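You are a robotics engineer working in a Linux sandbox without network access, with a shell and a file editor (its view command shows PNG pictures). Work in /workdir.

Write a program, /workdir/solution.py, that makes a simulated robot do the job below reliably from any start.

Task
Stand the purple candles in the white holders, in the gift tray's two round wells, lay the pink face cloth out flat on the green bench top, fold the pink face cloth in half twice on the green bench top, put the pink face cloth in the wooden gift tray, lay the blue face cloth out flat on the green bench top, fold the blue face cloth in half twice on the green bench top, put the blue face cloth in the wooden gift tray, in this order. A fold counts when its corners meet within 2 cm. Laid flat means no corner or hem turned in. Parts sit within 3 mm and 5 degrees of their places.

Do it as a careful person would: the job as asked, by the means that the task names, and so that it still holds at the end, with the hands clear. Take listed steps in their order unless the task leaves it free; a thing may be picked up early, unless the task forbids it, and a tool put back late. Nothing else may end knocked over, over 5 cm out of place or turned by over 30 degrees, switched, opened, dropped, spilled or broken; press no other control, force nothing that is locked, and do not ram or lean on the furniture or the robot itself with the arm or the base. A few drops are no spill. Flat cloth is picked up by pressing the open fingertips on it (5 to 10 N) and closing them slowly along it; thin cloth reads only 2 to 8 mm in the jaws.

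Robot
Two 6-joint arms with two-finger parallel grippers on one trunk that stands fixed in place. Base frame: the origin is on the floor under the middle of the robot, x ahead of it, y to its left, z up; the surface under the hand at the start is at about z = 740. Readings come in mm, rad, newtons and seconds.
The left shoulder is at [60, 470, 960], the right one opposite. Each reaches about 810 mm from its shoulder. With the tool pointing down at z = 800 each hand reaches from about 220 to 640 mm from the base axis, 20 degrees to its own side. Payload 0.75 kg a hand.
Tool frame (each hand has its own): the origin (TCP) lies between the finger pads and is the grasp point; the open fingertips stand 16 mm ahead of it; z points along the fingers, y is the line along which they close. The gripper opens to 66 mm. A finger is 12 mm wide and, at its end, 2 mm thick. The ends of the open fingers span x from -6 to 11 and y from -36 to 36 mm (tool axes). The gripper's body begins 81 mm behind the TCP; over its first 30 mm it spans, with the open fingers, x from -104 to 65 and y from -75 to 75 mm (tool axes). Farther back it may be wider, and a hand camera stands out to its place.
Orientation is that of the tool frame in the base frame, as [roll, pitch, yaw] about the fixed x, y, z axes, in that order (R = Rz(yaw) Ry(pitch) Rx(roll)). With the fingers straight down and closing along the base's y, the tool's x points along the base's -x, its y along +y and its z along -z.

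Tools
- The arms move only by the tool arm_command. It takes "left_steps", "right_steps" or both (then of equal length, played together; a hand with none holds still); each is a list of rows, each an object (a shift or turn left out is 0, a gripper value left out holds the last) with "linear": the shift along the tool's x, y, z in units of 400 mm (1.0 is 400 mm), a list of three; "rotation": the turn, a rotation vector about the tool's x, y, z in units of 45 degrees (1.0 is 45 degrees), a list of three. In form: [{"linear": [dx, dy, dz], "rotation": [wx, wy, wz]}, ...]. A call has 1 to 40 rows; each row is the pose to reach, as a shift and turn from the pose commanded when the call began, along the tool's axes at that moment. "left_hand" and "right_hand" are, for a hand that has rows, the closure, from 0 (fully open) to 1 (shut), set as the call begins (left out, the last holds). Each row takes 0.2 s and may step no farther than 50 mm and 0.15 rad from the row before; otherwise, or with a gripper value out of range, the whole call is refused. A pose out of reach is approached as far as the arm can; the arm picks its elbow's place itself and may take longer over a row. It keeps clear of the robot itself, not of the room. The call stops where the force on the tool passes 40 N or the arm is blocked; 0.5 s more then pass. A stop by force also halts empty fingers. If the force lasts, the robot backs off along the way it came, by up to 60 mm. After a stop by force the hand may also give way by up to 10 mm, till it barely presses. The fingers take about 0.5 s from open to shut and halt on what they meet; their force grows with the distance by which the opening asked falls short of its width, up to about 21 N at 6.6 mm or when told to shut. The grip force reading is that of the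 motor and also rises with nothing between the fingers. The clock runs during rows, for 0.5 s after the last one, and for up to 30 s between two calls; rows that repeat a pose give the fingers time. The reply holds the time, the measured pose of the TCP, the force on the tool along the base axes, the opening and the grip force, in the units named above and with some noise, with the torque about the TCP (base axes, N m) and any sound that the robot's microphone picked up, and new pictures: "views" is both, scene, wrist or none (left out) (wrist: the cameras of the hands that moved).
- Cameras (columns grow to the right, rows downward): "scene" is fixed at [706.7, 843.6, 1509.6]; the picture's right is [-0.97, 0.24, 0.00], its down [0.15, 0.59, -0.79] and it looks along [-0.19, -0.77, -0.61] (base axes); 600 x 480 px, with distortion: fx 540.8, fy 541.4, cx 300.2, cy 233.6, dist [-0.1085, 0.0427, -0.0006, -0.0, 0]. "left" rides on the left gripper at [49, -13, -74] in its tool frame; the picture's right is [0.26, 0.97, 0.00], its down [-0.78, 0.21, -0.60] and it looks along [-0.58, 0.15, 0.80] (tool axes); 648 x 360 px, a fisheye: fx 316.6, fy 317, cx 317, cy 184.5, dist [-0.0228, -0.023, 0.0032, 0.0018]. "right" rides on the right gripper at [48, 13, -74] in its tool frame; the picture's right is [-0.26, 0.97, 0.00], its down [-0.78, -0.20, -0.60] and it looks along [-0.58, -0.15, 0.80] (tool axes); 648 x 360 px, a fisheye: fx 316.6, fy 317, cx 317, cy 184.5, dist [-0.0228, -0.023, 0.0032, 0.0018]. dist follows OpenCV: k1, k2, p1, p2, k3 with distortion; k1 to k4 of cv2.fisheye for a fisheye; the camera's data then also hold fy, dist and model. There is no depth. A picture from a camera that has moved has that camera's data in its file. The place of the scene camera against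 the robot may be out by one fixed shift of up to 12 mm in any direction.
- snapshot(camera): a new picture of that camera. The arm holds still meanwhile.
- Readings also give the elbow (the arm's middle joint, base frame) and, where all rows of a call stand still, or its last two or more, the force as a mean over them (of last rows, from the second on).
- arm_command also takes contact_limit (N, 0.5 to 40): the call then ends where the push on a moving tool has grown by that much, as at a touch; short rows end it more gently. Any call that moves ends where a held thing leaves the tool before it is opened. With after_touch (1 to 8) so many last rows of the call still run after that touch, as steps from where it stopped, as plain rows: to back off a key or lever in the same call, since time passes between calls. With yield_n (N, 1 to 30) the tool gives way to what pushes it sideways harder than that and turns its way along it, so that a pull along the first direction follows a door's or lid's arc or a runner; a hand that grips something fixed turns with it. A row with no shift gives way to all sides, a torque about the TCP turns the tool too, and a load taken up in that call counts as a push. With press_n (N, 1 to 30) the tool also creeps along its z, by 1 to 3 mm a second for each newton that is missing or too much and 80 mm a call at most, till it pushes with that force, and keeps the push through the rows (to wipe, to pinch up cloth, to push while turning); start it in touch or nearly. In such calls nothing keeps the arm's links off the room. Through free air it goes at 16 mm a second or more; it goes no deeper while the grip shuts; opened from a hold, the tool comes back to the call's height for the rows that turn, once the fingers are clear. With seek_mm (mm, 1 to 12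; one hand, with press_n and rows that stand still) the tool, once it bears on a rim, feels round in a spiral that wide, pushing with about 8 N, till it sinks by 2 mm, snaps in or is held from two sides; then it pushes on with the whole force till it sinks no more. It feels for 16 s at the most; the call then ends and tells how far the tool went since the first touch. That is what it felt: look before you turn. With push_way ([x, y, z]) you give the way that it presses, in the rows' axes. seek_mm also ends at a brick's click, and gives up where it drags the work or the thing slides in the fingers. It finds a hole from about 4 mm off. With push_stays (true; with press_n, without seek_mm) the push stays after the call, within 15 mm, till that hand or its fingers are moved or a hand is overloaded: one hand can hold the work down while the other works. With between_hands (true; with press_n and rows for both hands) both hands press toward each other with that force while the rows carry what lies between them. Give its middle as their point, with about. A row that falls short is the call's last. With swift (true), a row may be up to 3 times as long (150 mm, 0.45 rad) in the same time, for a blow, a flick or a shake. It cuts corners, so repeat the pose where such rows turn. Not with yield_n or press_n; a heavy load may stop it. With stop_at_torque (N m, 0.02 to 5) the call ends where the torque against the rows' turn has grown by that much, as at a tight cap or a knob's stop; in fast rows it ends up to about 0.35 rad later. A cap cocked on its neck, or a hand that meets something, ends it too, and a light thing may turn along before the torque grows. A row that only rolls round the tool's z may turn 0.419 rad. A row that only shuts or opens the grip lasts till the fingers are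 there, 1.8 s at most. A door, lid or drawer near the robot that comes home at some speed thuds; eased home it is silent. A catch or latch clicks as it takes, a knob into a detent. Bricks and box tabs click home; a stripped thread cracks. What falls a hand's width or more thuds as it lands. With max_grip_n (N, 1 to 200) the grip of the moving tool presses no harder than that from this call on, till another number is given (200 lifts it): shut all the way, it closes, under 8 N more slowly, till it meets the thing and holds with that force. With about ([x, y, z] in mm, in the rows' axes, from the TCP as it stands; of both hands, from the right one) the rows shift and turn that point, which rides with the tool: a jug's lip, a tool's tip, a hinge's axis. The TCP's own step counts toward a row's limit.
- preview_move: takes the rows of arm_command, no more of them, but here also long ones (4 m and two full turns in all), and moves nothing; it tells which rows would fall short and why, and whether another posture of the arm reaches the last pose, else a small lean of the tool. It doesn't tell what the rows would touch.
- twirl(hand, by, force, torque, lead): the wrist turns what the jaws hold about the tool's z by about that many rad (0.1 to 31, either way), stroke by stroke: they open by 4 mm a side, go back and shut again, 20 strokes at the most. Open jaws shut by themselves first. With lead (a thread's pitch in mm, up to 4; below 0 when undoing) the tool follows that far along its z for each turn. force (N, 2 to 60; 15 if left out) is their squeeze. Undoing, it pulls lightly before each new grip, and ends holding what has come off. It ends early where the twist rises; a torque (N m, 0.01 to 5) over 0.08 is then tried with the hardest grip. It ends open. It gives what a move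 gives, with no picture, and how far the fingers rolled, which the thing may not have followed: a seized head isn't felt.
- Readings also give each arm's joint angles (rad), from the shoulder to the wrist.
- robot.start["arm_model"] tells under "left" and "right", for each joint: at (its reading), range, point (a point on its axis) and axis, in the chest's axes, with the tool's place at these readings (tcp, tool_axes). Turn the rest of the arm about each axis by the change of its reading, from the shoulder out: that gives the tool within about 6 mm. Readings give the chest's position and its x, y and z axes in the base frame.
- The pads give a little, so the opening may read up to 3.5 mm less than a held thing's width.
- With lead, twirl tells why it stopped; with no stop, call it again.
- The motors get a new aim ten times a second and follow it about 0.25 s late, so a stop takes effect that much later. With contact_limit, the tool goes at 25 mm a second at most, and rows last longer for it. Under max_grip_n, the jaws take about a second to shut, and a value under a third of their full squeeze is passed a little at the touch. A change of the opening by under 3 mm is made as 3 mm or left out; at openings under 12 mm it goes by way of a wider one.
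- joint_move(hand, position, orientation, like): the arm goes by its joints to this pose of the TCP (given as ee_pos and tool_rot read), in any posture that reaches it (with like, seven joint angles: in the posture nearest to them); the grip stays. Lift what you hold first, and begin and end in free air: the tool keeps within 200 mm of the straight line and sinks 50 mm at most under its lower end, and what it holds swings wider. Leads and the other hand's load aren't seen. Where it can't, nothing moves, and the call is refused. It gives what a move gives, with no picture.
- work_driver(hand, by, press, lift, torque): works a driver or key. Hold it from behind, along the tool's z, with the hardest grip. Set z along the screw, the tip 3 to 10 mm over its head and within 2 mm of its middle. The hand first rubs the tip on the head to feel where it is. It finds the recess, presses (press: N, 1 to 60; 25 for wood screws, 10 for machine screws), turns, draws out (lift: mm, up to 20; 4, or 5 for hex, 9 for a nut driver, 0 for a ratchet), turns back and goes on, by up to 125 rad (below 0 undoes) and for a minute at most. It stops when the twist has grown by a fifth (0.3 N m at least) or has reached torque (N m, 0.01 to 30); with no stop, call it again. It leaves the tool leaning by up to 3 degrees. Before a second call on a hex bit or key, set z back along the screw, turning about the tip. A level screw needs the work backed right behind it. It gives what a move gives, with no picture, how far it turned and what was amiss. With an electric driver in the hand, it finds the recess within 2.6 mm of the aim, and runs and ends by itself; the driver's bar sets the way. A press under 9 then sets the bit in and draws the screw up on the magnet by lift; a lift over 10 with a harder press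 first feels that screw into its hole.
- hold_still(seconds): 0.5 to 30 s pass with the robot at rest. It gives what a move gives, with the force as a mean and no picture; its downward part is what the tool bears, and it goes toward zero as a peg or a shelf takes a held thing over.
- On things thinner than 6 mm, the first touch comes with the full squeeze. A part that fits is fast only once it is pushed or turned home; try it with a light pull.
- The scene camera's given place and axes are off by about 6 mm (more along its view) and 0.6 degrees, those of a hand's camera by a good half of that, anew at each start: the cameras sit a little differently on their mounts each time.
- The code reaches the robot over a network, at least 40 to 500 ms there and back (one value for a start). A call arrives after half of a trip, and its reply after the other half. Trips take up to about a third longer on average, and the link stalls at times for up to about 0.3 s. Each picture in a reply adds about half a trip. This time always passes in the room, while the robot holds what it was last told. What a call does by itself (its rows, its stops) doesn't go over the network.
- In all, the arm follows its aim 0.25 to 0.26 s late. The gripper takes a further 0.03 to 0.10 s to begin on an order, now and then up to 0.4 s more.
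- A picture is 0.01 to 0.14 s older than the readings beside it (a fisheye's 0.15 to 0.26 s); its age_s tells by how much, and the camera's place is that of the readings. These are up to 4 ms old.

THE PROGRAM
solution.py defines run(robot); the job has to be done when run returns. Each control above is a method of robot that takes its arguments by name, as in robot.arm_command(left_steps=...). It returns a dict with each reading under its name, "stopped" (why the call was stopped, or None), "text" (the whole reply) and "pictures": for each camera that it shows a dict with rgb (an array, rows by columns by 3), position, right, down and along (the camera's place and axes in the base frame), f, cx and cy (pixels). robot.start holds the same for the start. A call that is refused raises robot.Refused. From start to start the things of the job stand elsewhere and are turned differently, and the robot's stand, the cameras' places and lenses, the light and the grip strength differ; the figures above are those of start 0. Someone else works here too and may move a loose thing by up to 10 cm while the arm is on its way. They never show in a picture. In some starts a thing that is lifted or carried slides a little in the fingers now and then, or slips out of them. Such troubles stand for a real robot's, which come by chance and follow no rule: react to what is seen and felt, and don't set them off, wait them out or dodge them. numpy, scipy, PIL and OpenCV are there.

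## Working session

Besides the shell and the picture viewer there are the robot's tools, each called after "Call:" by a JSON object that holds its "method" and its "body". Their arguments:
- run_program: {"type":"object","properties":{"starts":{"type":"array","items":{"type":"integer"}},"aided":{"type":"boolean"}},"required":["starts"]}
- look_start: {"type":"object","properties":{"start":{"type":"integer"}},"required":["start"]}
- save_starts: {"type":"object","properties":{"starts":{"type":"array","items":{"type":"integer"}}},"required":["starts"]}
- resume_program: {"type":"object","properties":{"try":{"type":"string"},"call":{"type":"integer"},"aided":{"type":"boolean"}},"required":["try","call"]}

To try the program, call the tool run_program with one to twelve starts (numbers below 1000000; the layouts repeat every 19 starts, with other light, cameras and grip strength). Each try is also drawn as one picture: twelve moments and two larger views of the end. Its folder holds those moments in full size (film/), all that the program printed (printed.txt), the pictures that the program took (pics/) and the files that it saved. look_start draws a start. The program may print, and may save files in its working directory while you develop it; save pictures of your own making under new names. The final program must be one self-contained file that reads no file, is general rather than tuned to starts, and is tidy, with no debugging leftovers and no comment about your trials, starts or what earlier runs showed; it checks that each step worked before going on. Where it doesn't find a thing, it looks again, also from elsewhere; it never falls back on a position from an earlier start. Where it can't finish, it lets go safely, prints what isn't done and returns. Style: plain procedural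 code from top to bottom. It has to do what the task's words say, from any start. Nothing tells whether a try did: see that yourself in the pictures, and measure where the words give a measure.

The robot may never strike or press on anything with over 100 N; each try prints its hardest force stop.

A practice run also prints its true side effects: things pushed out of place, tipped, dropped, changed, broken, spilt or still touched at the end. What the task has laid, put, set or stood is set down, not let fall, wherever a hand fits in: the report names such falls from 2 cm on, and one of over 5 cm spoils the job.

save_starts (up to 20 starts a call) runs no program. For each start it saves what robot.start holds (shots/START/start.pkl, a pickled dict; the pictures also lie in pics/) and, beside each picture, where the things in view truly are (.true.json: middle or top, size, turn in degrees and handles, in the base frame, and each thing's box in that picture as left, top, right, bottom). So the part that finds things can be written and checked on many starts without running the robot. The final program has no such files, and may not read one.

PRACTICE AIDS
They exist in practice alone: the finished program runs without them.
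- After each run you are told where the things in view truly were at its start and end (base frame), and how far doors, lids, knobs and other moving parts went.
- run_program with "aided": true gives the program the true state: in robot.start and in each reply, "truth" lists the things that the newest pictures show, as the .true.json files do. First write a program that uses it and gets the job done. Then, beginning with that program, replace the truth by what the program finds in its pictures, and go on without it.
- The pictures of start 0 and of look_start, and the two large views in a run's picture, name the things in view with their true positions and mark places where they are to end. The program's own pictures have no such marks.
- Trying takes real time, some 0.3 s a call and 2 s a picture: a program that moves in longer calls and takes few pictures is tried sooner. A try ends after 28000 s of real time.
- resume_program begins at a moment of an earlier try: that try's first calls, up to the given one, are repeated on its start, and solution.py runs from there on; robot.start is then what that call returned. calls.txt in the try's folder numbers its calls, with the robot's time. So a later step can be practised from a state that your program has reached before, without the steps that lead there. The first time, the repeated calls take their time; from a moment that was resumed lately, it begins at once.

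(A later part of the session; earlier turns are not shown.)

Call:
{"method": "run_program", "body": {"starts": [1000,1001,1002,1003,1004,1005,1006,1007,1008,1009,1010,1011], "aided": false}}

```text
start 1000: the program ran to its end; ended at 793 s after 357 calls; force stops 0; side effects: none; picture: runs/041_start1000/film.png
truly, at the start (base frame, mm): white votive holder middle [300.0, -34.0, 764.0], turned 62.0 degrees; purple votive candle middle [393.0, -145.0, 774.0], turned 133.0 degrees; white votive holder middle [524.0, -158.0, 764.0], turned -60.0 degrees; purple votive candle middle [424.0, -11.0, 774.0], turned -58.0 degrees; pink face cloth middle [387.0, 244.0, 755.0], its own corners [[368.0, 318.0, 743.0], [358.0, 207.0, 743.0], [418.0, 258.0, 750.0], [443.0, 375.0, 743.0]], 44% lying open; green bench top top [599.0, -55.0, 740.0], turned -90.0 degrees; wooden gift tray top [526.0, -340.0, 745.0], turned -90.0 degrees; blue face cloth middle [614.0, 178.0, 764.0], its own corners [[624.0, 246.0, 743.0], [615.0, 145.0, 743.0], [576.0, 66.0, 747.0], [670.0, 175.0, 765.0]], 24% lying open; wooden gift tray middle [494.0, -340.0, 757.0], turned -90.0 degrees; lantern knob middle [359.0, 440.0, 754.0], turned 90.0 degrees
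truly, at the end (base frame, mm): white votive holder middle [332.0, -295.0, 769.0], turned -3.0 degrees; purple votive candle middle [330.0, -380.0, 785.0], turned 97.0 degrees; white votive holder middle [331.0, -380.0, 769.0], turned -90.0 degrees; purple votive candle middle [332.0, -295.0, 785.0], turned -108.0 degrees; pink face cloth middle [595.0, -329.0, 759.0], its own corners [[537.0, -380.0, 765.0], [542.0, -388.0, 748.0], [538.0, -389.0, 754.0], [539.0, -394.0, 760.0]], 26% lying open; green bench top top [599.0, -55.0, 740.0], turned -90.0 degrees; wooden gift tray top [529.0, -339.0, 745.0], turned -90.0 degrees; blue face cloth middle [454.0, -332.0, 759.0], its own corners [[400.0, -392.0, 750.0], [398.0, -396.0, 758.0], [396.0, -391.0, 764.0], [400.0, -389.0, 769.0]], 27% lying open; lantern knob middle [359.0, 440.0, 754.0], turned 90.0 degrees; cream pillar candle middle [359.0, 515.0, 778.0], turned -90.0 degrees; wooden gift tray middle [497.0, -339.0, 757.0], turned -90.0 degrees
Done: standing the candles in their holders in the wells.
Done: flattening, folding and packing the pink face cloth.
Done: flattening, folding and packing the blue face cloth.
The gift tray is packed.

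start 1001: the program ran to its end; ended at 224 s after 114 calls; force stops 0; side effects: none; picture: runs/041_start1001/film.png
truly, at the start (base frame, mm): white votive holder middle [372.0, -47.0, 764.0], turned 134.0 degrees; purple votive candle middle [284.0, 117.0, 774.0], turned 56.0 degrees; white votive holder middle [300.0, -143.0, 764.0], turned 2.0 degrees; purple votive candle middle [484.0, 147.0, 774.0], turned -111.0 degrees; pink face cloth middle [402.0, 294.0, 755.0], its own corners [[393.0, 386.0, 743.0], [358.0, 265.0, 743.0], [465.0, 160.0, 743.0], [492.0, 406.0, 743.0]], 53% lying open; green bench top top [599.0, -5.0, 740.0], turned -90.0 degrees; wooden gift tray top [526.0, -290.0, 745.0], turned -90.0 degrees; blue face cloth middle [622.0, 258.0, 767.0], its own corners [[622.0, 326.0, 743.0], [619.0, 224.0, 743.0], [587.0, 146.0, 743.0], [673.0, 263.0, 763.0]], 22% lying open; wooden gift tray middle [494.0, -290.0, 757.0], turned -90.0 degrees; lantern knob middle [359.0, 490.0, 754.0], turned 90.0 degrees
truly, at the end (base frame, mm): white votive holder middle [330.0, -248.0, 769.0], turned 81.0 degrees; purple votive candle middle [331.0, -332.0, 785.0], turned -10.0 degrees; white votive holder middle [330.0, -332.0, 769.0], turned -51.0 degrees; purple votive candle middle [331.0, -248.0, 785.0], turned -174.0 degrees; pink face cloth middle [410.0, 149.0, 751.0], its own corners [[397.0, 135.0, 743.0], [476.0, 22.0, 761.0], [420.0, 170.0, 743.0], [384.0, 319.0, 743.0]], 60% lying open; green bench top top [599.0, -5.0, 740.0], turned -90.0 degrees; wooden gift tray top [526.0, -290.0, 745.0], turned -90.0 degrees; blue face cloth middle [622.0, 258.0, 767.0], its own corners [[622.0, 326.0, 743.0], [619.0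, 224.0, 743.0], [587.0, 146.0, 743.0], [673.0, 263.0, 763.0]], 22% lying open; lantern knob middle [359.0, 490.0, 754.0], turned 90.0 degrees; wooden gift tray middle [494.0, -290.0, 757.0], turned -90.0 degrees; cream pillar candle middle [359.0, 565.0, 778.0], turned -90.0 degrees
Done: standing the candles in their holders in the wells.
Stopped: row 1 steps farther than a row can; nothing moved. Not done: flattening, folding and packing the pink face cloth; flattening, folding and packing the blue face cloth; the last look at the packed tray.

start 1002: the program ran to its end; ended at 1682 s after 668 calls; force stops 1, the hardest at 40 N; side effects: none; picture: runs/041_start1002/film.png
truly, at the start (base frame, mm): white votive holder middle [387.0, 13.0, 764.0], turned -109.0 degrees; purple votive candle middle [273.0, 42.0, 774.0], turned 127.0 degrees; white votive holder middle [306.0, -143.0, 764.0], turned -8.0 degrees; purple votive candle middle [502.0, -29.0, 774.0], turned -165.0 degrees; pink face cloth middle [337.0, 317.0, 757.0], its own corners [[322.0, 412.0, 743.0], [300.0, 295.0, 743.0], [402.0, 295.0, 764.0], [419.0, 422.0, 736.0]], 43% lying open; green bench top top [599.0, -5.0, 740.0], turned -90.0 degrees; wooden gift tray top [526.0, -290.0, 745.0], turned -90.0 degrees; blue face cloth middle [642.0, 274.0, 768.0], its own corners [[654.0, 343.0, 743.0], [637.0, 246.0, 744.0], [591.0, 180.0, 743.0], [686.0, 267.0, 786.0]], 20% lying open; wooden gift tray middle [494.0, -290.0, 757.0], turned -90.0 degrees
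truly, at the end (base frame, mm): white votive holder middle [330.0, -246.0, 769.0], turned -165.0 degrees; purple votive candle middle [330.0, -332.0, 785.0], turned 59.0 degrees; white votive holder middle [329.0, -332.0, 769.0], turned -64.0 degrees; purple votive candle middle [331.0, -246.0, 785.0], turned 149.0 degrees; pink face cloth middle [592.0, -289.0, 758.0], its own corners [[528.0, -346.0, 759.0], [534.0, -356.0, 751.0], [547.0, -347.0, 748.0], [531.0, -341.0, 772.0]], 26% lying open; green bench top top [599.0, -5.0, 740.0], turned -90.0 degrees; wooden gift tray top [526.0, -290.0, 745.0], turned -90.0 degrees; blue face cloth middle [451.0, -290.0, 757.0], its own corners [[392.0, -360.0, 753.0], [406.0, -360.0, 769.0], [399.0, -346.0, 769.0], [393.0, -357.0, 748.0]], 27% lying open; lantern knob middle [359.0, 490.0, 754.0], turned 90.0 degrees; wooden gift tray middle [494.0, -290.0, 757.0], turned -90.0 degrees; cream pillar candle middle [359.0, 565.0, 778.0], turned -90.0 degrees
Done: standing the candles in their holders in the wells.
Corners look 24 mm apart in the tray; doing it over.
Corners look 29 mm apart after one fold; doing it over.
Corners look 32 mm apart after two folds; doing it over.
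Corners look 24 mm apart after two folds; doing it over.
Done: flattening, folding and packing the pink face cloth.
Corners look 20 mm apart after two folds; doing it over.
Corners look 30 mm apart after two folds; doing it over.
Done: flattening, folding and packing the blue face cloth.
The gift tray is packed.

start 1003: the program ran to its end; ended at 842 s after 349 calls; force stops 1, the hardest at 40 N; side effects: none; picture: runs/041_start1003/film.png
truly, at the start (base frame, mm): white votive holder middle [373.0, -147.0, 764.0], turned 155.0 degrees; purple votive candle middle [509.0, 150.0, 774.0], turned 75.0 degrees; white votive holder middle [447.0, 46.0, 764.0], turned -61.0 degrees; purple votive candle middle [398.0, -64.0, 774.0], turned 92.0 degrees; pink face cloth middle [421.0, 274.0, 757.0], its own corners [[420.0, 360.0, 743.0], [380.0, 249.0, 743.0], [433.0, 284.0, 757.0], [523.0, 330.0, 743.0]], 41% lying open; green bench top top [599.0, -5.0, 740.0], turned -90.0 degrees; wooden gift tray top [526.0, -290.0, 745.0], turned -90.0 degrees; blue face cloth middle [599.0, 259.0, 765.0], its own corners [[602.0, 328.0, 743.0], [609.0, 223.0, 743.0], [583.0, 148.0, 746.0], [646.0, 251.0, 789.0]], 25% lying open; wooden gift tray middle [494.0, -290.0, 757.0], turned -90.0 degrees
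truly, at the end (base frame, mm): white votive holder middle [330.0, -331.0, 769.0], turned 97.0 degrees; purple votive candle middle [331.0, -246.0, 785.0], turned -51.0 degrees; white votive holder middle [331.0, -247.0, 769.0], turned -136.0 degrees; purple votive candle middle [330.0, -332.0, 785.0], turned 42.0 degrees; pink face cloth middle [592.0, -281.0, 758.0], its own corners [[539.0, -346.0, 761.0], [534.0, -349.0, 751.0], [534.0, -338.0, 748.0], [537.0, -338.0, 768.0]], 26% lying open; green bench top top [599.0, -5.0, 740.0], turned -90.0 degrees; wooden gift tray top [526.0, -290.0, 745.0], turned -90.0 degrees; blue face cloth middle [447.0, -291.0, 757.0], its own corners [[388.0, -359.0, 753.0], [390.0, -355.0, 748.0], [391.0, -344.0, 767.0], [394.0, -359.0, 759.0]], 27% lying open; lantern knob middle [359.0, 490.0, 754.0], turned 90.0 degrees; wooden gift tray middle [494.0, -290.0, 757.0], turned -90.0 degrees; cream pillar candle middle [359.0, 565.0, 778.0], turned -90.0 degrees
Done: standing the candles in their holders in the wells.
Done: flattening, folding and packing the pink face cloth.
Done: flattening, folding and packing the blue face cloth.
The gift tray is packed.

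start 1004: the program ran to its end; ended at 1313 s after 497 calls; force stops 1, the hardest at 40 N; side effects: none; picture: runs/041_start1004/film.png
truly, at the start (base frame, mm): white votive holder middle [338.0, 57.0, 764.0], turned 52.0 degrees; purple votive candle middle [510.0, 112.0, 774.0], turned -19.0 degrees; white votive holder middle [384.0, -31.0, 764.0], turned 87.0 degrees; purple votive candle middle [429.0, 201.0, 774.0], turned -79.0 degrees; pink face cloth middle [363.0, 393.0, 755.0], its own corners [[363.0, 477.0, 743.0], [320.0, 363.0, 743.0], [416.0, 256.0, 743.0], [463.0, 499.0, 743.0]], 54% lying open; green bench top top [599.0, 95.0, 740.0], turned -90.0 degrees; wooden gift tray top [526.0, -190.0, 745.0], turned -90.0 degrees; blue face cloth middle [582.0, 364.0, 768.0], its own corners [[601.0, 438.0, 745.0], [569.0, 343.0, 745.0], [511.0, 282.0, 743.0], [624.0, 326.0, 771.0]], 20% lying open; wooden gift tray middle [494.0, -190.0, 757.0], turned -90.0 degrees
truly, at the end (base frame, mm): white votive holder middle [329.0, -147.0, 769.0], turned -15.0 degrees; purple votive candle middle [329.0, -148.0, 785.0], turned -137.0 degrees; white votive holder middle [330.0, -232.0, 769.0], turned 35.0 degrees; purple votive candle middle [331.0, -232.0, 785.0], turned -163.0 degrees; pink face cloth middle [590.0, -192.0, 758.0], its own corners [[533.0, -259.0, 758.0], [539.0, -254.0, 748.0], [531.0, -243.0, 768.0], [539.0, -256.0, 770.0]], 27% lying open; green bench top top [599.0, 95.0, 740.0], turned -90.0 degrees; wooden gift tray top [526.0, -190.0, 745.0], turned -90.0 degrees; blue face cloth middle [447.0, -190.0, 757.0], its own corners [[384.0, -249.0, 762.0], [389.0, -257.0, 758.0], [399.0, -252.0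, 748.0], [384.0, -238.0, 767.0]], 26% lying open; wooden gift tray middle [494.0, -190.0, 757.0], turned -90.0 degrees
Done: standing the candles in their holders in the wells.
Corners look 21 mm apart after one fold; doing it over.
Corners look 29 mm apart after one fold; doing it over.
Done: flattening, folding and packing the pink face cloth.
Corners look 22 mm apart after two folds; doing it over.
Done: flattening, folding and packing the blue face cloth.
The gift tray is packed.

start 1005: the program ran to its end; ended at 1215 s after 434 calls; force stops 1, the hardest at 40 N; side effects: none; picture: runs/041_start1005/film.png
truly, at the start (base frame, mm): white votive holder middle [315.0, 69.0, 764.0], turned 60.0 degrees; purple votive candle middle [393.0, 123.0, 774.0], turned -20.0 degrees; white votive holder middle [423.0, -70.0, 764.0], turned -92.0 degrees; purple votive candle middle [511.0, 41.0, 774.0], turned 150.0 degrees; pink face cloth middle [355.0, 257.0, 759.0], its own corners [[367.0, 346.0, 743.0], [315.0, 248.0, 743.0], [373.0, 248.0, 764.0], [450.0, 345.0, 743.0]], 39% lying open; green bench top top [599.0, -5.0, 740.0], turned -90.0 degrees; wooden gift tray top [526.0, -290.0, 745.0], turned -90.0 degrees; blue face cloth middle [594.0, 289.0, 766.0], its own corners [[612.0, 362.0, 745.0], [577.0, 269.0, 744.0], [516.0, 211.0, 743.0], [653.0, 259.0, 743.0]], 21% lying open; lantern knob middle [359.0, 490.0, 754.0], turned 90.0 degrees; wooden gift tray middle [494.0, -290.0, 757.0], turned -90.0 degrees; cream pillar candle middle [359.0, 565.0, 778.0], turned -90.0 degrees
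truly, at the end (base frame, mm): white votive holder middle [327.0, -248.0, 769.0], turned -12.0 degrees; purple votive candle middle [329.0, -331.0, 785.0], turned -94.0 degrees; white votive holder middle [329.0, -332.0, 769.0], turned -138.0 degrees; purple votive candle middle [326.0, -248.0, 785.0], turned 99.0 degrees; pink face cloth middle [597.0, -285.0, 759.0], its own corners [[542.0, -341.0, 769.0], [547.0, -346.0, 748.0], [547.0, -348.0, 755.0], [544.0, -351.0, 759.0]], 26% lying open; green bench top top [599.0, -5.0, 740.0], turned -90.0 degrees; wooden gift tray top [525.0, -291.0, 745.0], turned -90.0 degrees; blue face cloth middle [448.0, -295.0, 757.0], its own corners [[389.0, -362.0, 753.0], [394.0, -363.0, 762.0], [387.0, -347.0, 768.0], [391.0, -359.0, 748.0]], 26% lying open; lantern knob middle [359.0, 490.0, 754.0], turned 90.0 degrees; wooden gift tray middle [493.0, -291.0, 757.0], turned -90.0 degrees; cream pillar candle middle [359.0, 565.0, 778.0], turned -90.0 degrees
Done: standing the candles in their holders in the wells.
Done: flattening, folding and packing the pink face cloth.
Corners look 22 mm apart after two folds; doing it over.
Done: flattening, folding and packing the blue face cloth.
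The gift tray is packed.

start 1006: the program ran to its end; ended at 1285 s after 527 calls; force stops 1, the hardest at 40 N; side effects: none; picture: runs/041_start1006/film.png
truly, at the start (base frame, mm): white votive holder middle [300.0, -83.0, 764.0], turned -59.0 degrees; purple votive candle middle [295.0, 112.0, 774.0], turned 106.0 degrees; white votive holder middle [358.0, 5.0, 764.0], turned 14.0 degrees; purple votive candle middle [550.0, -12.0, 774.0], turned -177.0 degrees; pink face cloth middle [397.0, 306.0, 757.0], its own corners [[380.0, 398.0, 743.0], [359.0, 281.0, 743.0], [484.0, 181.0, 743.0], [477.0, 397.0, 743.0]], 49% lying open; green bench top top [599.0, -5.0, 740.0], turned -90.0 degrees; wooden gift tray top [526.0, -290.0, 745.0], turned -90.0 degrees; blue face cloth middle [627.0, 282.0, 768.0], its own corners [[622.0, 350.0, 743.0], [625.0, 242.0, 744.0], [609.0, 178.0, 743.0], [674.0, 293.0, 775.0]], 21% lying open; wooden gift tray middle [494.0, -290.0, 757.0], turned -90.0 degrees; lantern knob middle [359.0, 490.0, 754.0], turned 90.0 degrees
truly, at the end (base frame, mm): white votive holder middle [335.0, -330.0, 769.0], turned -117.0 degrees; purple votive candle middle [335.0, -330.0, 785.0], turned 39.0 degrees; white votive holder middle [336.0, -247.0, 769.0], turned -44.0 degrees; purple votive candle middle [336.0, -248.0, 785.0], turned 142.0 degrees; pink face cloth middle [600.0, -283.0, 759.0], its own corners [[544.0, -352.0, 762.0], [545.0, -338.0, 768.0], [555.0, -342.0, 748.0], [540.0, -351.0, 757.0]], 26% lying open; green bench top top [599.0, -5.0, 740.0], turned -90.0 degrees; wooden gift tray top [531.0, -289.0, 745.0], turned -90.0 degrees; blue face cloth middle [456.0, -291.0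, 758.0], its own corners [[407.0, -354.0, 760.0], [398.0, -363.0, 754.0], [395.0, -357.0, 748.0], [404.0, -346.0, 772.0]], 28% lying open; lantern knob middle [359.0, 490.0, 754.0], turned 90.0 degrees; wooden gift tray middle [499.0, -289.0, 757.0], turned -90.0 degrees; cream pillar candle middle [359.0, 565.0, 778.0], turned -90.0 degrees
Done: standing the candles in their holders in the wells.
Done: flattening, folding and packing the pink face cloth.
Corners look 22 mm apart after two folds; doing it over.
Done: flattening, folding and packing the blue face cloth.
The gift tray is packed.

start 1007: the program ran to its end; ended at 2337 s after 928 calls; force stops 2, the hardest at 42 N; side effects: none; picture: runs/041_start1007/film.png
truly, at the start (base frame, mm): white votive holder middle [331.0, 32.0, 764.0], turned -83.0 degrees; purple votive candle middle [387.0, 139.0, 774.0], turned 161.0 degrees; white votive holder middle [456.0, -109.0, 764.0], turned 68.0 degrees; purple votive candle middle [367.0, -56.0, 774.0], turned 115.0 degrees; pink face cloth middle [356.0, 273.0, 757.0], its own corners [[355.0, 360.0, 743.0], [314.0, 243.0, 743.0], [354.0, 227.0, 757.0], [446.0, 385.0, 743.0]], 44% lying open; green bench top top [599.0, -5.0, 740.0], turned -90.0 degrees; wooden gift tray top [526.0, -290.0, 745.0], turned -90.0 degrees; blue face cloth middle [626.0, 234.0, 768.0], its own corners [[625.0, 303.0, 743.0], [617.0, 196.0, 744.0], [596.0, 134.0, 743.0], [679.0, 230.0, 754.0]], 20% lying open; lantern knob middle [359.0, 490.0, 754.0], turned 90.0 degrees; wooden gift tray middle [494.0, -290.0, 757.0], turned -90.0 degrees; cream pillar candle middle [359.0, 565.0, 778.0], turned -90.0 degrees
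truly, at the end (base frame, mm): white votive holder middle [330.0, -248.0, 769.0], turned -142.0 degrees; purple votive candle middle [331.0, -249.0, 785.0], turned 82.0 degrees; white votive holder middle [330.0, -332.0, 769.0], turned 26.0 degrees; purple votive candle middle [330.0, -332.0, 785.0], turned 62.0 degrees; pink face cloth middle [593.0, -292.0, 759.0], its own corners [[540.0, -347.0, 767.0], [543.0, -347.0, 761.0], [530.0, -351.0, 761.0], [535.0, -359.0, 759.0]], 28% lying open; green bench top top [599.0, -5.0, 740.0], turned -90.0 degrees; wooden gift tray top [526.0, -290.0, 745.0], turned -90.0 degrees; blue face cloth middle [450.0, -285.0, 759.0], its own corners [[393.0, -353.0, 755.0], [399.0, -345.0, 748.0], [395.0, -336.0, 772.0], [394.0, -349.0, 768.0]], 26% lying open; lantern knob middle [359.0, 490.0, 754.0], turned 90.0 degrees; wooden gift tray middle [494.0, -290.0, 757.0], turned -90.0 degrees; cream pillar candle middle [359.0, 565.0, 778.0], turned -90.0 degrees
Done: standing the candles in their holders in the wells.
Corners look 29 mm apart after two folds; doing it over.
Done: flattening, folding and packing the pink face cloth.
Corners look 29 mm apart after two folds; doing it over.
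Corners look 21 mm apart after one fold; doing it over.
Corners look 34 mm apart after two folds; doing it over.
Corners look 20 mm apart after one fold; doing it over.
Corners look 42 mm apart after two folds; doing it over.
Corners look 43 mm apart after two folds; doing it over.
Corners look 22 mm apart after two folds; doing it over.
Corners look 30 mm apart after two folds; doing it over.
Done: flattening, folding and packing the blue face cloth.
The gift tray is packed.

start 1008: the program ran to its end; ended at 669 s after 291 calls; force stops 1, the hardest at 40 N; side effects: none; picture: runs/041_start1008/film.png
truly, at the start (base frame, mm): white votive holder middle [304.0, 125.0, 764.0], turned 178.0 degrees; purple votive candle middle [358.0, -108.0, 774.0], turned 140.0 degrees; white votive holder middle [469.0, -126.0, 764.0], turned -1.0 degrees; purple votive candle middle [313.0, -25.0, 774.0], turned -24.0 degrees; pink face cloth middle [372.0, 292.0, 758.0], its own corners [[366.0, 367.0, 743.0], [330.0, 258.0, 743.0], [375.0, 246.0, 754.0], [463.0, 382.0, 743.0]], 40% lying open; green bench top top [599.0, -5.0, 740.0], turned -90.0 degrees; wooden gift tray top [526.0, -290.0, 745.0], turned -90.0 degrees; blue face cloth middle [604.0, 311.0, 766.0], its own corners [[610.0, 375.0, 743.0], [606.0, 272.0, 743.0], [566.0, 199.0, 747.0], [657.0, 304.0, 768.0]], 25% lying open; wooden gift tray middle [494.0, -290.0, 757.0], turned -90.0 degrees
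truly, at the end (base frame, mm): white votive holder middle [330.0, -247.0, 769.0], turned 133.0 degrees; purple votive candle middle [328.0, -332.0, 785.0], turned 82.0 degrees; white votive holder middle [329.0, -332.0, 769.0], turned -52.0 degrees; purple votive candle middle [331.0, -246.0, 785.0], turned -83.0 degrees; pink face cloth middle [600.0, -285.0, 757.0], its own corners [[546.0, -345.0, 748.0], [539.0, -351.0, 756.0], [544.0, -353.0, 760.0], [545.0, -338.0, 776.0]], 26% lying open; green bench top top [599.0, -5.0, 740.0], turned -90.0 degrees; wooden gift tray top [526.0, -290.0, 745.0], turned -90.0 degrees; blue face cloth middle [449.0, -285.0, 760.0], its own corners [[402.0, -345.0, 748.0], [390.0, -341.0, 770.0], [396.0, -354.0, 761.0], [395.0, -350.0, 753.0]], 26% lying open; lantern knob middle [359.0, 490.0, 754.0], turned 90.0 degrees; wooden gift tray middle [494.0, -290.0, 757.0], turned -90.0 degrees; cream pillar candle middle [359.0, 565.0, 778.0], turned -90.0 degrees
Done: standing the candles in their holders in the wells.
Corners look 21 mm apart after one fold; doing it over.
Done: flattening, folding and packing the pink face cloth.
Done: flattening, folding and packing the blue face cloth.
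The gift tray is packed.

start 1009: the program ran to its end; ended at 2686 s after 1075 calls; force stops 2, the hardest at 40 N; side effects: none; picture: runs/041_start1009/film.png
truly, at the start (base frame, mm): white votive holder middle [308.0, 42.0, 764.0], turned 18.0 degrees; purple votive candle middle [405.0, 85.0, 774.0], turned -106.0 degrees; white votive holder middle [488.0, 143.0, 764.0], turned 86.0 degrees; purple votive candle middle [314.0, 142.0, 774.0], turned -60.0 degrees; pink face cloth middle [415.0, 354.0, 757.0], its own corners [[428.0, 440.0, 743.0], [383.0, 326.0, 743.0], [424.0, 343.0, 773.0], [509.0, 442.0, 743.0]], 39% lying open; green bench top top [599.0, 95.0, 740.0], turned -90.0 degrees; wooden gift tray top [526.0, -190.0, 745.0], turned -90.0 degrees; blue face cloth middle [601.0, 400.0, 767.0], its own corners [[591.0, 471.0, 743.0], [598.0, 367.0, 743.0], [560.0, 294.0, 743.0], [654.0, 396.0, 772.0]], 20% lying open; wooden gift tray middle [494.0, -190.0, 757.0], turned -90.0 degrees; lantern knob middle [359.0, 590.0, 754.0], turned 90.0 degrees; cream pillar candle middle [359.0, 665.0, 778.0], turned -90.0 degrees
truly, at the end (base frame, mm): white votive holder middle [330.0, -230.0, 769.0], turned -46.0 degrees; purple votive candle middle [330.0, -230.0, 785.0], turned -167.0 degrees; white votive holder middle [331.0, -147.0, 769.0], turned 10.0 degrees; purple votive candle middle [331.0, -147.0, 785.0], turned -132.0 degrees; pink face cloth middle [586.0, -186.0, 759.0], its own corners [[529.0, -243.0, 762.0], [539.0, -253.0, 756.0], [549.0, -248.0, 752.0], [531.0, -242.0, 753.0]], 27% lying open; green bench top top [599.0, 95.0, 740.0], turned -90.0 degrees; wooden gift tray top [527.0, -190.0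, 745.0], turned -90.0 degrees; blue face cloth middle [446.0, -192.0, 758.0], its own corners [[384.0, -240.0, 769.0], [394.0, -250.0, 748.0], [391.0, -256.0, 755.0], [384.0, -251.0, 767.0]], 26% lying open; wooden gift tray middle [495.0, -190.0, 757.0], turned -90.0 degrees
Done: standing the candles in their holders in the wells.
Corners look 27 mm apart after one fold; doing it over.
Done: flattening, folding and packing the pink face cloth.
Corners look 22 mm apart after one fold; doing it over.
Corners look 25 mm apart after two folds; doing it over.
Corners look 29 mm apart after two folds; doing it over.
Corners look 27 mm apart after one fold; doing it over.
Done: flattening, folding and packing the blue face cloth.
The gift tray is packed.

start 1010: the program ran to its end; ended at 1942 s after 751 calls; force stops 0; side effects: none; picture: runs/041_start1010/film.png
truly, at the start (base frame, mm): white votive holder middle [339.0, 60.0, 764.0], turned 62.0 degrees; purple votive candle middle [422.0, -151.0, 774.0], turned -112.0 degrees; white votive holder middle [489.0, 62.0, 764.0], turned 76.0 degrees; purple votive candle middle [436.0, 134.0, 774.0], turned 22.0 degrees; pink face cloth middle [345.0, 267.0, 757.0], its own corners [[334.0, 362.0, 743.0], [310.0, 246.0, 743.0], [345.0, 256.0, 759.0], [432.0, 378.0, 743.0]], 43% lying open; green bench top top [599.0, -5.0, 740.0], turned -90.0 degrees; wooden gift tray top [526.0, -290.0, 745.0], turned -90.0 degrees; blue face cloth middle [621.0, 227.0, 767.0], its own corners [[623.0, 297.0, 743.0], [612.0, 195.0, 745.0], [578.0, 123.0, 743.0], [673.0, 228.0, 748.0]], 20% lying open; wooden gift tray middle [494.0, -290.0, 757.0], turned -90.0 degrees; lantern knob middle [359.0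, 490.0, 754.0], turned 90.0 degrees; cream pillar candle middle [359.0, 565.0, 778.0], turned -90.0 degrees; lantern roof middle [519.0, 555.0, 776.0], turned -90.0 degrees
truly, at the end (base frame, mm): white votive holder middle [333.0, -326.0, 769.0], turned -8.0 degrees; purple votive candle middle [333.0, -325.0, 785.0], turned 179.0 degrees; white votive holder middle [335.0, -242.0, 769.0], turned 19.0 degrees; purple votive candle middle [336.0, -242.0, 785.0], turned -51.0 degrees; pink face cloth middle [599.0, -288.0, 759.0], its own corners [[545.0, -344.0, 767.0], [550.0, -353.0, 761.0], [544.0, -355.0, 753.0], [542.0, -353.0, 748.0]], 26% lying open; green bench top top [599.0, -5.0, 740.0], turned -90.0 degrees; wooden gift tray top [531.0, -287.0, 745.0], turned -91.0 degrees; blue face cloth middle [453.0, -289.0, 758.0], its own corners [[395.0, -353.0, 748.0], [399.0, -361.0, 754.0], [393.0, -351.0, 759.0], [395.0, -344.0, 766.0]], 27% lying open; lantern knob middle [359.0, 490.0, 754.0], turned 90.0 degrees; wooden gift tray middle [499.0, -287.0, 757.0], turned -91.0 degrees; cream pillar candle middle [359.0, 565.0, 778.0], turned -90.0 degrees
Done: standing the candles in their holders in the wells.
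Corners look 29 mm apart after one fold; doing it over.
Corners look 21 mm apart after two folds; doing it over.
Corners look 21 mm apart after two folds; doing it over.
Corners look 28 mm apart in the tray; doing it over.
Corners look 27 mm apart after two folds; doing it over.
Done: flattening, folding and packing the pink face cloth.
Corners look 32 mm apart after two folds; doing it over.
Done: flattening, folding and packing the blue face cloth.
The gift tray is packed.

start 1011: the program ran to its end; ended at 350 s after 173 calls; force stops 0; side effects: none; picture: runs/041_start1011/film.png
truly, at the start (base frame, mm): white votive holder middle [529.0, 68.0, 764.0], turned 55.0 degrees; purple votive candle middle [318.0, 16.0, 774.0], turned 157.0 degrees; white votive holder middle [398.0, 24.0, 764.0], turned 4.0 degrees; purple votive candle middle [416.0, 100.0, 774.0], turned -147.0 degrees; pink face cloth middle [383.0, 331.0, 757.0], its own corners [[393.0, 430.0, 743.0], [345.0, 317.0, 743.0], [405.0, 319.0, 754.0], [492.0, 414.0, 743.0]], 43% lying open; green bench top top [599.0, 95.0, 740.0], turned -90.0 degrees; wooden gift tray top [526.0, -190.0, 745.0], turned -90.0 degrees; blue face cloth middle [620.0, 393.0, 767.0], its own corners [[615.0, 468.0, 743.0], [615.0, 367.0, 744.0], [583.0, 284.0, 743.0], [678.0, 379.0, 767.0]], 20% lying open; wooden gift tray middle [494.0, -190.0, 757.0], turned -90.0 degrees
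truly, at the end (base frame, mm): white votive holder middle [338.0, -133.0, 788.0], turned 18.0 degrees; purple votive candle middle [318.0, 16.0, 774.0], turned 157.0 degrees; white votive holder middle [330.0, -231.0, 769.0], turned -48.0 degrees; purple votive candle middle [416.0, 100.0, 774.0], turned -147.0 degrees; pink face cloth middle [383.0, 331.0, 757.0], its own corners [[393.0, 430.0, 743.0], [345.0, 317.0, 743.0], [405.0, 319.0, 754.0], [492.0, 414.0, 743.0]], 43% lying open; green bench top top [599.0, 95.0, 740.0], turned -90.0 degrees; wooden gift tray top [526.0, -190.0, 745.0], turned -90.0 degrees; blue face cloth middle [620.0, 393.0, 767.0], its own corners [[615.0, 468.0, 743.0], [615.0, 367.0, 744.0], [583.0, 284.0, 743.0], [678.0, 379.0, 767.0]], 20% lying open; wooden gift tray middle [494.0, -190.0, 757.0], turned -90.0 degrees
Stopped: a holder could not be stood in its place. Not done: standing the candles in their holders in the wells; flattening, folding and packing the pink face cloth; flattening, folding and packing the blue face cloth; the last look at the packed tray.
```

```bash
cd /workdir/runs/041_start1001; ls; ls pics | tail -8; wc calls.txt; tail -22 calls.txt | cut -c1-420
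```

```text
calls.txt
film
film.png
pics
printed.txt
solution.py
121_left.json
121_left.png
122_left.json
122_left.png
132_scene.json
132_scene.png
133_left.json
133_left.png
 113  452 2545 calls.txt
92 161.3 s arm_command
93 162.7 s arm_command
94 164.6 s arm_command
95 166.3 s arm_command
96 167.6 s arm_command
97 169.2 s arm_command
98 171.6 s arm_command
99 173.0 s arm_command
100 176.3 s arm_command
101 180.8 s arm_command
102 182.6 s arm_command
103 185.0 s arm_command
104 186.8 s arm_command
105 188.4 s arm_command
106 193.0 s arm_command
107 197.4 s arm_command
108 199.6 s arm_command
109 200.6 s arm_command
110 203.7 s arm_command
111 211.0 s arm_command
112 219.8 s arm_command
113 224.1 s arm_command
```

```bash
cd /workdir; cat src/p3_parts.py
```

```text
# ---------------------------------------------------------------- getting to know the bench

def pictures_of_bench():
    """The scene camera's picture and then, for as long as more are asked for, the hands' pictures from high up."""
    yield picture('scene', park(views='scene'))
    for hand, swing in itertools.product(HANDS, (-0.7, 0.0)):
        outward = heading(SIDE[hand] * swing)
        pose = reaching(hand, at_height(rig[hand]['shoulder'][:2] + 360.0 * outward, 280.0), bearing(outward))
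        pic = picture(hand, go(hand, pose, grip=OPEN, rest=2, views='wrist'))
        park([hand])
        yield pic
    yield picture('scene')


def look_at_tray(hand, poses):
    """The hand's lines of sight to the tray from the first of the poses at which its picture shows the tray well."""
    spread = np.array([0.06, 0.06, 0.08, 12.0, 12.0, 5.0])
    for pose in poses:
        reply = go(hand, raised(hand, 130.0), pose, grip=OPEN, rest=2, views='wrist')
        calibrate_mount(hand, picture(hand, reply))
        motion, count = align_tray(picture(hand, reply), rig[hand]['pose'][:3], spread)
        dbg('look_at_tray', hand, count, np.degrees(motion[:3]), motion[3:], rig[hand]['mount'])
        if count >= 80:
            nudge_hand(hand, motion)
            return sightlines(hand, reply)
    raise GiveUp('the %s camera does not find the tray' % hand)


def far_viewpoint(height):
    """A pose from which the left hand, which doesn't reach the tray, looks across to it."""
    outward = heading(arm_bearing('left', world['tray']))
    poses = (pose_at('left', at_height(world['tray'][:2] - back * outward, height), bearing(outward), 0.45 * outward)
             for back in range(260, 900, 20))
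    return next(pose for pose in poses if in_reach('left', pose))


def over_tray(along, height):
    return pose_at('right', from_tray([along, 0.0, height]), world['tray'][2])


def survey():
    """Find the bench and the tray, and bring both hands and the scene camera into one frame."""
    balance_colours()
    if not any(find_bench(pic) for pic in pictures_of_bench() if pic['camera'] == 'scene'):
        raise GiveUp('the green bench top is not in view')
    if not any(find_tray(pic) for pic in pictures_of_bench()):
        raise GiveUp('the gift tray is not in view')
    world['eye'] = np.add(rig['robot'].start['pictures']['scene']['position'], rig['scene_shift'])
    views = [look_at_tray('left', [far_viewpoint(height) for height in (190.0, 225.0, 260.0)])]
    park(['left'])
    views.append(look_at_tray('right', [over_tray(-200.0, 160.0), over_tray(-190.0, 195.0), over_tray(-180.0, 230.0)]))
    reply = go('right', over_tray(WELLS[0, 0], 75.0), speed=120.0, rest=2, views='wrist')
    if sight_on_tray('right', reply, []):
        views.append(sightlines('right', reply))
    calibrate_arms(views)


# ---------------------------------------------------------------- holders and candles

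def look_for_parts(wanted):
    """The places of the loose parts of a kind; also notes what a hand or a carried part must clear on the bench."""
    forget_nudges()
    for pic in pictures_of_bench():
        if pic['camera'] == 'scene':
            find_tray(pic)
            points, cloth = grid(*world['bench'], 10.0), np.maximum(colour(pic, 'pink'), colour(pic, 'blue'))
            heaps = np.minimum(plan_view(pic, cloth, points, 5.0), plan_view(pic, cloth, points, 25.0)) > 0.5
            world.update(heaps=points[heaps & on_bench(points, 25.0)], parts=[])
        world['parts'] += [(kind, place) for kind in PARTS for place in find_parts(pic, kind, *world['bench'])]
        dbg('parts', pic['camera'], [(k, p) for k, p in world['parts']])
        places = [place for kind, place in world['parts'] if kind == wanted]
        if places:
            return places
    raise GiveUp('a %s is nowhere to be seen' % wanted)


def obstacles(apart_from):
    """Rows of x, y, radius and height for what stands on the bench, but for the part at the given place."""
    rows = [[*place, PARTS[kind]['radius'], PARTS[kind]['height'] + 7.0]
            for kind, place in world['parts'] if length(place - apart_from) > 30.0]
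    rows += [[*place, 7.0, 50.0] for place in world['heaps']]
    rows += [[*place[:2], 2.0, TRAY_HEIGHT] for place in from_tray(at_height(
        grid(-TRAY_HALF, TRAY_HALF + 1.0, 20.0).reshape(-1, 2), 0.0))]
    rows += [[*from_tray(np.r_[well, 0.0])[:2], WELL_RADIUS, 56.0 if filled == 'holder' else 80.0]
             for well, filled in zip(WELLS, world['filled']) if filled]
    return np.array(rows)


def best_grasp(hand, place, others):
    """The yaw and the forward lean that reach a place with the most room for the fingers, and their cost."""
    best = (np.inf, 0.0, 0.0)
    for swing in np.arange(-1.6, 1.61, 0.2):
        yaw = arm_bearing(hand, place) + swing
        fingers = place + np.outer([-42.0, 42.0], heading(yaw + np.pi / 2))
        room = (length(fingers[:, None] - others[:, :2]) - others[:, 2]).min()
        for lean in np.arange(0.0, 0.95 if abs(swing) < 0.9 else 0.01, 0.05):
            if all(in_reach(hand, pose_at(hand, at_height(place, h), yaw, lean * heading(yaw))) for h in (25.0, 110.0)):
                cost = 0.05 * abs(swing) + (0.5 + lean if lean else 0.0) + max(0.0, 25.0 - room) / 25.0
                best = min(best, (cost, yaw, lean))
                break
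    return best


def holds(hand, kind):
    return abs(rig[hand]['width'] + 0.5 - 2 * PARTS[kind]['radius']) < 3.5


def see_held_part(hand, kind, pic, axis_spread):
    """Measure where the part sits in the fingers (tool frame)."""
    arm = rig[hand]
    spread = np.array([axis_spread, axis_spread, 1e-3, 3.0, 3.0, 3.0])
    top, axis = arm['pose'][:3] + arm['axes'] @ arm['top'], arm['axes'] @ arm['axis']
    fits = [fit_part(pic, kind, top, axis, spread)]
    if fits[0][2] < 40:
        slid = [fit_part(pic, kind, top - slide * axis, axis, spread) for slide in (-7.0, 7.0, 14.0, 21.0)]
        fits += [fit for fit in slid if fit[2] > max(33, fits[0][2] + 5)]
    top, axis, count = max(fits, key=lambda fit: fit[2])
    if count > 28:
        arm['top'], arm['axis'] = arm['axes'].T @ (top - arm['pose'][:3]), arm['axes'].T @ axis
    dbg('held', kind, count, len(fits), arm['top'], np.degrees(arm['axis'][:2]), 'top', top, np.degrees(axis[:2]))


def pick_part(hand, kind, place, yaw, lean):
    """Close in on a part by the hand's camera, grip it near its top and lift it; False if it isn't held."""
    arm, part = rig[hand], PARTS[kind]

    def over(height):
        return pose_at(hand, at_height(place, height), yaw, lean * heading(yaw))

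    go(hand, raised(hand, 115.0), over(115.0), grip=OPEN)
    for search in (45.0, 20.0, 20.0):
        pic = picture(hand, go(hand, over(92.0), speed=120.0, rest=2, views='wrist'))
        seen = find_parts(pic, kind, place - search, place + search, 1.0)
        if not seen:
            return False
        top = fit_part(pic, kind, at_height(seen[0], part['height']), UP, np.array([0.01, 0.01, 1e-3, 4, 4, 3]))[0]
        dbg('pick', hand, kind, 'expected', place, 'seen', seen[0], top)
        place = top[:2]
        if not in_reach(hand, shifted(over(part['height']), np.r_[-12.0 * heading(arm_bearing(hand, place)), 0.0])):
            return False
        if length(place - tip_of(arm['pose'])[:2]) < 10.0:
            break
    height = top[2] - TABLE
    go(hand, over(height + 14.0), speed=100.0)
    go(hand, over(height - part['grip']), speed=80.0)
    if length(tip_of(arm['pose']) - at_height(place, height - part['grip'])) > 2.5:
        go(hand, over(height - part['grip']))
    stay([hand], 3, grip=0.0)
    if not holds(hand, kind):
        stay([hand], 2, grip=OPEN)
        return False
    arm['top'] = arm['axes'].T @ (top - arm['pose'][:3]) * [1, 0, 1]
    arm['axis'] = unit(arm['axes'].T @ UP * [1, 0, 1])
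    reply = go(hand, shifted(arm['pose'], UP * 22.0), speed=120.0, rest=1, views='wrist')
    if holds(hand, kind):
        see_held_part(hand, kind, picture(hand, reply), 0.02)
    return holds(hand, kind)


def pose_for_foot(hand, kind, foot, yaw):
    """The pose that has the held part upright with the middle of its foot at a point."""
    arm = rig[hand]
    pose = pose_at(hand, foot, yaw)
    axis = tool_axes(pose) @ arm['axis']
    pose[4:] = unit(axis[:2]) * np.arccos(min(1.0, axis[2]))
    pose[:3] = foot - tool_axes(pose) @ (arm['top'] - PARTS[kind]['height'] * arm['axis'])
    return pose


def foot_of(hand, kind):
    arm = rig[hand]
    return arm['pose'][:3] + arm['axes'] @ (arm['top'] - PARTS[kind]['height'] * arm['axis'])


def carry_part(hand, kind, goal, yaw):
    """Carry the held part over what lies in its way to a point."""
    start = foot_of(hand, kind)
    others = obstacles(start[:2])
    gaps = length(np.linspace(start[:2], goal[:2], 30)[:, None] - others[:, :2]).min(axis=0) - others[:, 2]
    height = max(others[gaps < 55.0, 3].max(initial=0.0) + 16.0, 25.0, goal[2] - TABLE)
    go(hand, pose_for_foot(hand, kind, at_height(start[:2], height), rig[hand]['pose'][3]), speed=120.0)
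    if holds(hand, kind):
        go(hand, pose_for_foot(hand, kind, at_height(goal[:2], height), yaw), speed=160.0)
    return holds(hand, kind)


def let_go_of_part(hand):
    stay([hand], 2, grip=OPEN)
    return go(hand, shifted(rig[hand]['pose'], UP * 55.0), speed=150.0, rest=2, views='wrist')


def set_part_down(hand, kind, place, yaw):
    if carry_part(hand, kind, at_height(place, 25.0), yaw):
        go(hand, pose_for_foot(hand, kind, at_height(place, 10.0), yaw), speed=100.0)
        go(hand, pose_for_foot(hand, kind, at_height(place, -9.0), yaw), speed=20.0, contact_limit=7.0)
        let_go_of_part(hand)


def free_place(hand, origin, lean):
    """The roomiest place nearby that this hand reaches at its lean, and the right hand upright."""
    others, best = obstacles(origin), (-np.inf, origin)
    for place in grid(*world['bench'], 15.0).reshape(-1, 2):
        yaw = arm_bearing(hand, place)
        if (on_bench(place, 55.0) and in_reach('right', pose_at('right', at_height(place, 160.0), 0.0))
                and in_reach(hand, pose_at(hand, at_height(place, 130.0), yaw, lean * heading(yaw)))):
            room = (length(place - others[:, :2]) - others[:, 2]).min()
            best = max(best, (min(room, 75.0) - 0.02 * length(place - origin), place), key=lambda entry: entry[0])
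    return best[1]


def covered_by(pic, cylinders):
    """The pixels covered by upright cylinders, each given by its foot, radius and height."""
    mask = np.zeros(pic['dark'].shape, np.uint8)
    for foot, radius, height in cylinders:
        rings = np.concatenate([circle_edges(foot + UP * z, radius, 24)[:, 0] for z in (0.0, height)])
        cv2.fillConvexPoly(mask, cv2.convexHull(project(pic, rings).astype(np.int32)), 1)
    return mask > 0


def filled_wells():
    return [(from_tray(np.r_[well, BLOCK_HEIGHT]), WELL_RADIUS, 30.0 if filled == 'holder' else 50.0)
            for well, filled in zip(WELLS, world['filled']) if filled]


def sight_on_tray(hand, reply, cylinders):
    """Correct the hand's pose by the tray in its picture; False if the tray isn't where it was."""
    pic, spread = picture(hand, reply), np.array([0.01, 0.01, 0.015, 5.0, 5.0, 2.5])
    motion, count = align_tray(pic, rig[hand]['pose'][:3], spread, covered_by(pic, cylinders + filled_wells()))
    dbg('quiet sight', count, np.degrees(motion[:3]), motion[3:])
    found = count >= 44 and length(motion[3:]) < 14.0
    if found:
        nudge_hand(hand, motion)
    return found


def sight_on_mouth(hand, kind, reply, mouth):
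    """Measure the held part and the rim that it has to pass in one picture; None if the rim doesn't show."""
    see_held_part(hand, kind, picture(hand, reply), 0.015)
    held = [(foot_of(hand, kind), PARTS[kind]['radius'], PARTS[kind]['height'])]
    sight_on_tray(hand, reply, held)
    pic, held = picture(hand, reply), [(foot_of(hand, kind), PARTS[kind]['radius'] - 0.5, PARTS[kind]['height'])]
    radii = [WELL_RADIUS] if kind == 'holder' else [HOLDER_BORE, PARTS['holder']['radius'] - 0.2]
    edges = np.concatenate([circle_edges(mouth, radius, 140 // len(radii)) for radius in radii])
    spread, hidden = np.array([1e-3, 1e-3, 1e-3, 3.0, 3.0, 1e-3]), covered_by(pic, held)
    fits = [fit_edges(dict(pic, dark=hidden), edges, mouth, spread, (6, 3, 2), np.r_[0.0, 0.0, 0.0, start, 0.0])
            for start in itertools.product((0.0, -3.0, 3.0), repeat=2)]
    motion, count = max(fits, key=lambda fit: fit[1])
    dbg('mouth', [f[1] for f in fits], motion[3:], 'foot', foot_of(hand, kind) - mouth - motion[3:])
    return mouth + motion[3:] if count >= 14 else None


def seat_part(hand, kind, well):
    """Lower the held part into a well, or into the holder in it, till it is just over the floor there."""
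    part = PARTS[kind]
    depth = min(part['rim'] - part['floor'], part['height'] - part['grip'] - 2.0)
    mouth, yaw = from_tray(np.r_[well, part['rim']]), world['tray'][2]

    def lower_to(gap, **options):
        return go(hand, pose_for_foot(hand, kind, mouth + UP * gap, yaw), **options)

    if not carry_part(hand, kind, mouth + UP * 22.0, yaw):
        return False
    for _ in range(4):
        sighted = False
        for gap in (16.0, 9.0):
            reply = lower_to(gap, speed=80.0, rest=2, views='wrist')
            if not holds(hand, kind):
                return False
            seen = sight_on_mouth(hand, kind, reply, mouth)
            if seen is not None:
                mouth, sighted = seen, True
        if not sighted:
            return False
        for _ in range(4):
            lower_to(3.5)
            dbg('foot', foot_of(hand, kind) - mouth)
            if length((foot_of(hand, kind) - mouth)[:2]) < 1.1:
                break
        reply = lower_to(-7.0, speed=25.0, rest=1, contact_limit=6.0, views='wrist')
        see_held_part(hand, kind, picture(hand, reply), 0.04)
        dbg('in', foot_of(hand, kind) - mouth)
        if foot_of(hand, kind)[2] < mouth[2] - 3.5:
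            lower_to(2.0 - depth, speed=50.0)
            dbg('down', foot_of(hand, kind) - mouth)
            if foot_of(hand, kind)[2] < mouth[2] + 9.0 - depth:
                return True
        go(hand, shifted(rig[hand]['pose'], UP * (mouth[2] + 22.0 - foot_of(hand, kind)[2])), speed=120.0)
    return False


def shows_seated(hand, kind, well, reply):
    """Whether the hand's picture shows the part upright at its full depth."""
    foot = from_tray(np.r_[well, PARTS[kind]['floor']])
    radius, height = PARTS[kind]['radius'], PARTS[kind]['height']
    sight_on_tray(hand, reply, [(foot + UP * 19.0, WELL_RADIUS, height - 19.0)])
    pic, top = picture(hand, reply), foot + UP * height
    if kind == 'candle':
        rim = PARTS[kind]['rim'] - PARTS[kind]['floor']
        expected = covered_by(pic, [(foot + UP * rim, radius, height - rim)]) & ~pic['dark']
        seen = (colour(pic, 'purple') > 0) & covered_by(pic, [(foot + UP * rim, 1.6 * radius, height - 15.0)])
        dbg('seated', kind, (expected & seen).sum() / max(1, (expected | seen).sum()))
        return (expected & seen).sum() > 0.55 * (expected | seen).sum()
    motion, count = fit_edges(pic, part_edges(kind, top, UP, pic['position'])[:-32], top,
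                              np.array([0.05, 0.05, 1e-3, 3.0, 3.0, 3.0]), (10, 6, 3, 2))
    dbg('seated', kind, count, np.degrees(motion[:3]), motion[3:])
    return count > 29 and length(motion[3:5]) < 7.0 and abs(motion[5]) < 6.0


def leave_seated(hand, kind, well):
    """Let go of the part and, unless it shows in its place, right it by a crosswise grip; False if it is gone."""
    grip = from_tray(np.r_[well, PARTS[kind]['floor'] + PARTS[kind]['height'] - 14.0])
    for swing in (np.pi / 2, 0.0):
        if shows_seated(hand, kind, well, let_go_of_part(hand)) or shows_seated(
                hand, kind, well, go(hand, shifted(rig[hand]['pose'], [-15.0, 0.0, 35.0]), rest=2, views='wrist')):
            return True
        dbg('STRAIGHTEN', kind)
        pose = pose_at(hand, grip, world['tray'][2] + swing)
        go(hand, shifted(pose, UP * 45.0))
        go(hand, pose, speed=25.0, contact_limit=9.0)
        stay([hand], 3, grip=0.0)
        there = holds(hand, kind)
    let_go_of_part(hand)
    return there


def stand_part(kind, index):
    """Bring a holder into a well, or a candle into the holder there."""
    for _ in range(12):
        places = look_for_parts(kind)
        grasps = [(best_grasp(hand, place, obstacles(place)), hand, place) for hand in HANDS for place in places]
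        (_, yaw, lean), hand, place = min(grasps, key=lambda entry: entry[0][0] + 0.5 * (entry[1] == 'left')
                                          + 1e-4 * length(entry[2] - world['tray'][:2]))
        direct = hand == 'right' and lean == 0.0
        if not direct:
            lean = max(lean, 0.25)
            stop = free_place(hand, place, lean)
        dbg('stand', kind, index, hand, place, yaw, lean)
        if not pick_part(hand, kind, place, yaw, lean):
            continue
        place = foot_of(hand, kind)[:2]
        if not direct:
            set_part_down(hand, kind, stop, arm_bearing(hand, stop))
        elif seat_part(hand, kind, WELLS[index]):
            if leave_seated(hand, kind, WELLS[index]):
                world['filled'][index] = kind
                return
        elif holds(hand, kind):
            set_part_down(hand, kind, place, yaw)
    raise GiveUp('a %s could not be stood in its place' % kind)


def stand_candles():
    far_first = np.argsort([from_tray(np.r_[well, 0.0])[1] for well in WELLS])
    for kind in ('holder', 'candle'):
        for index in far_first:
            stand_part(kind, index)
    forget_nudges()
```

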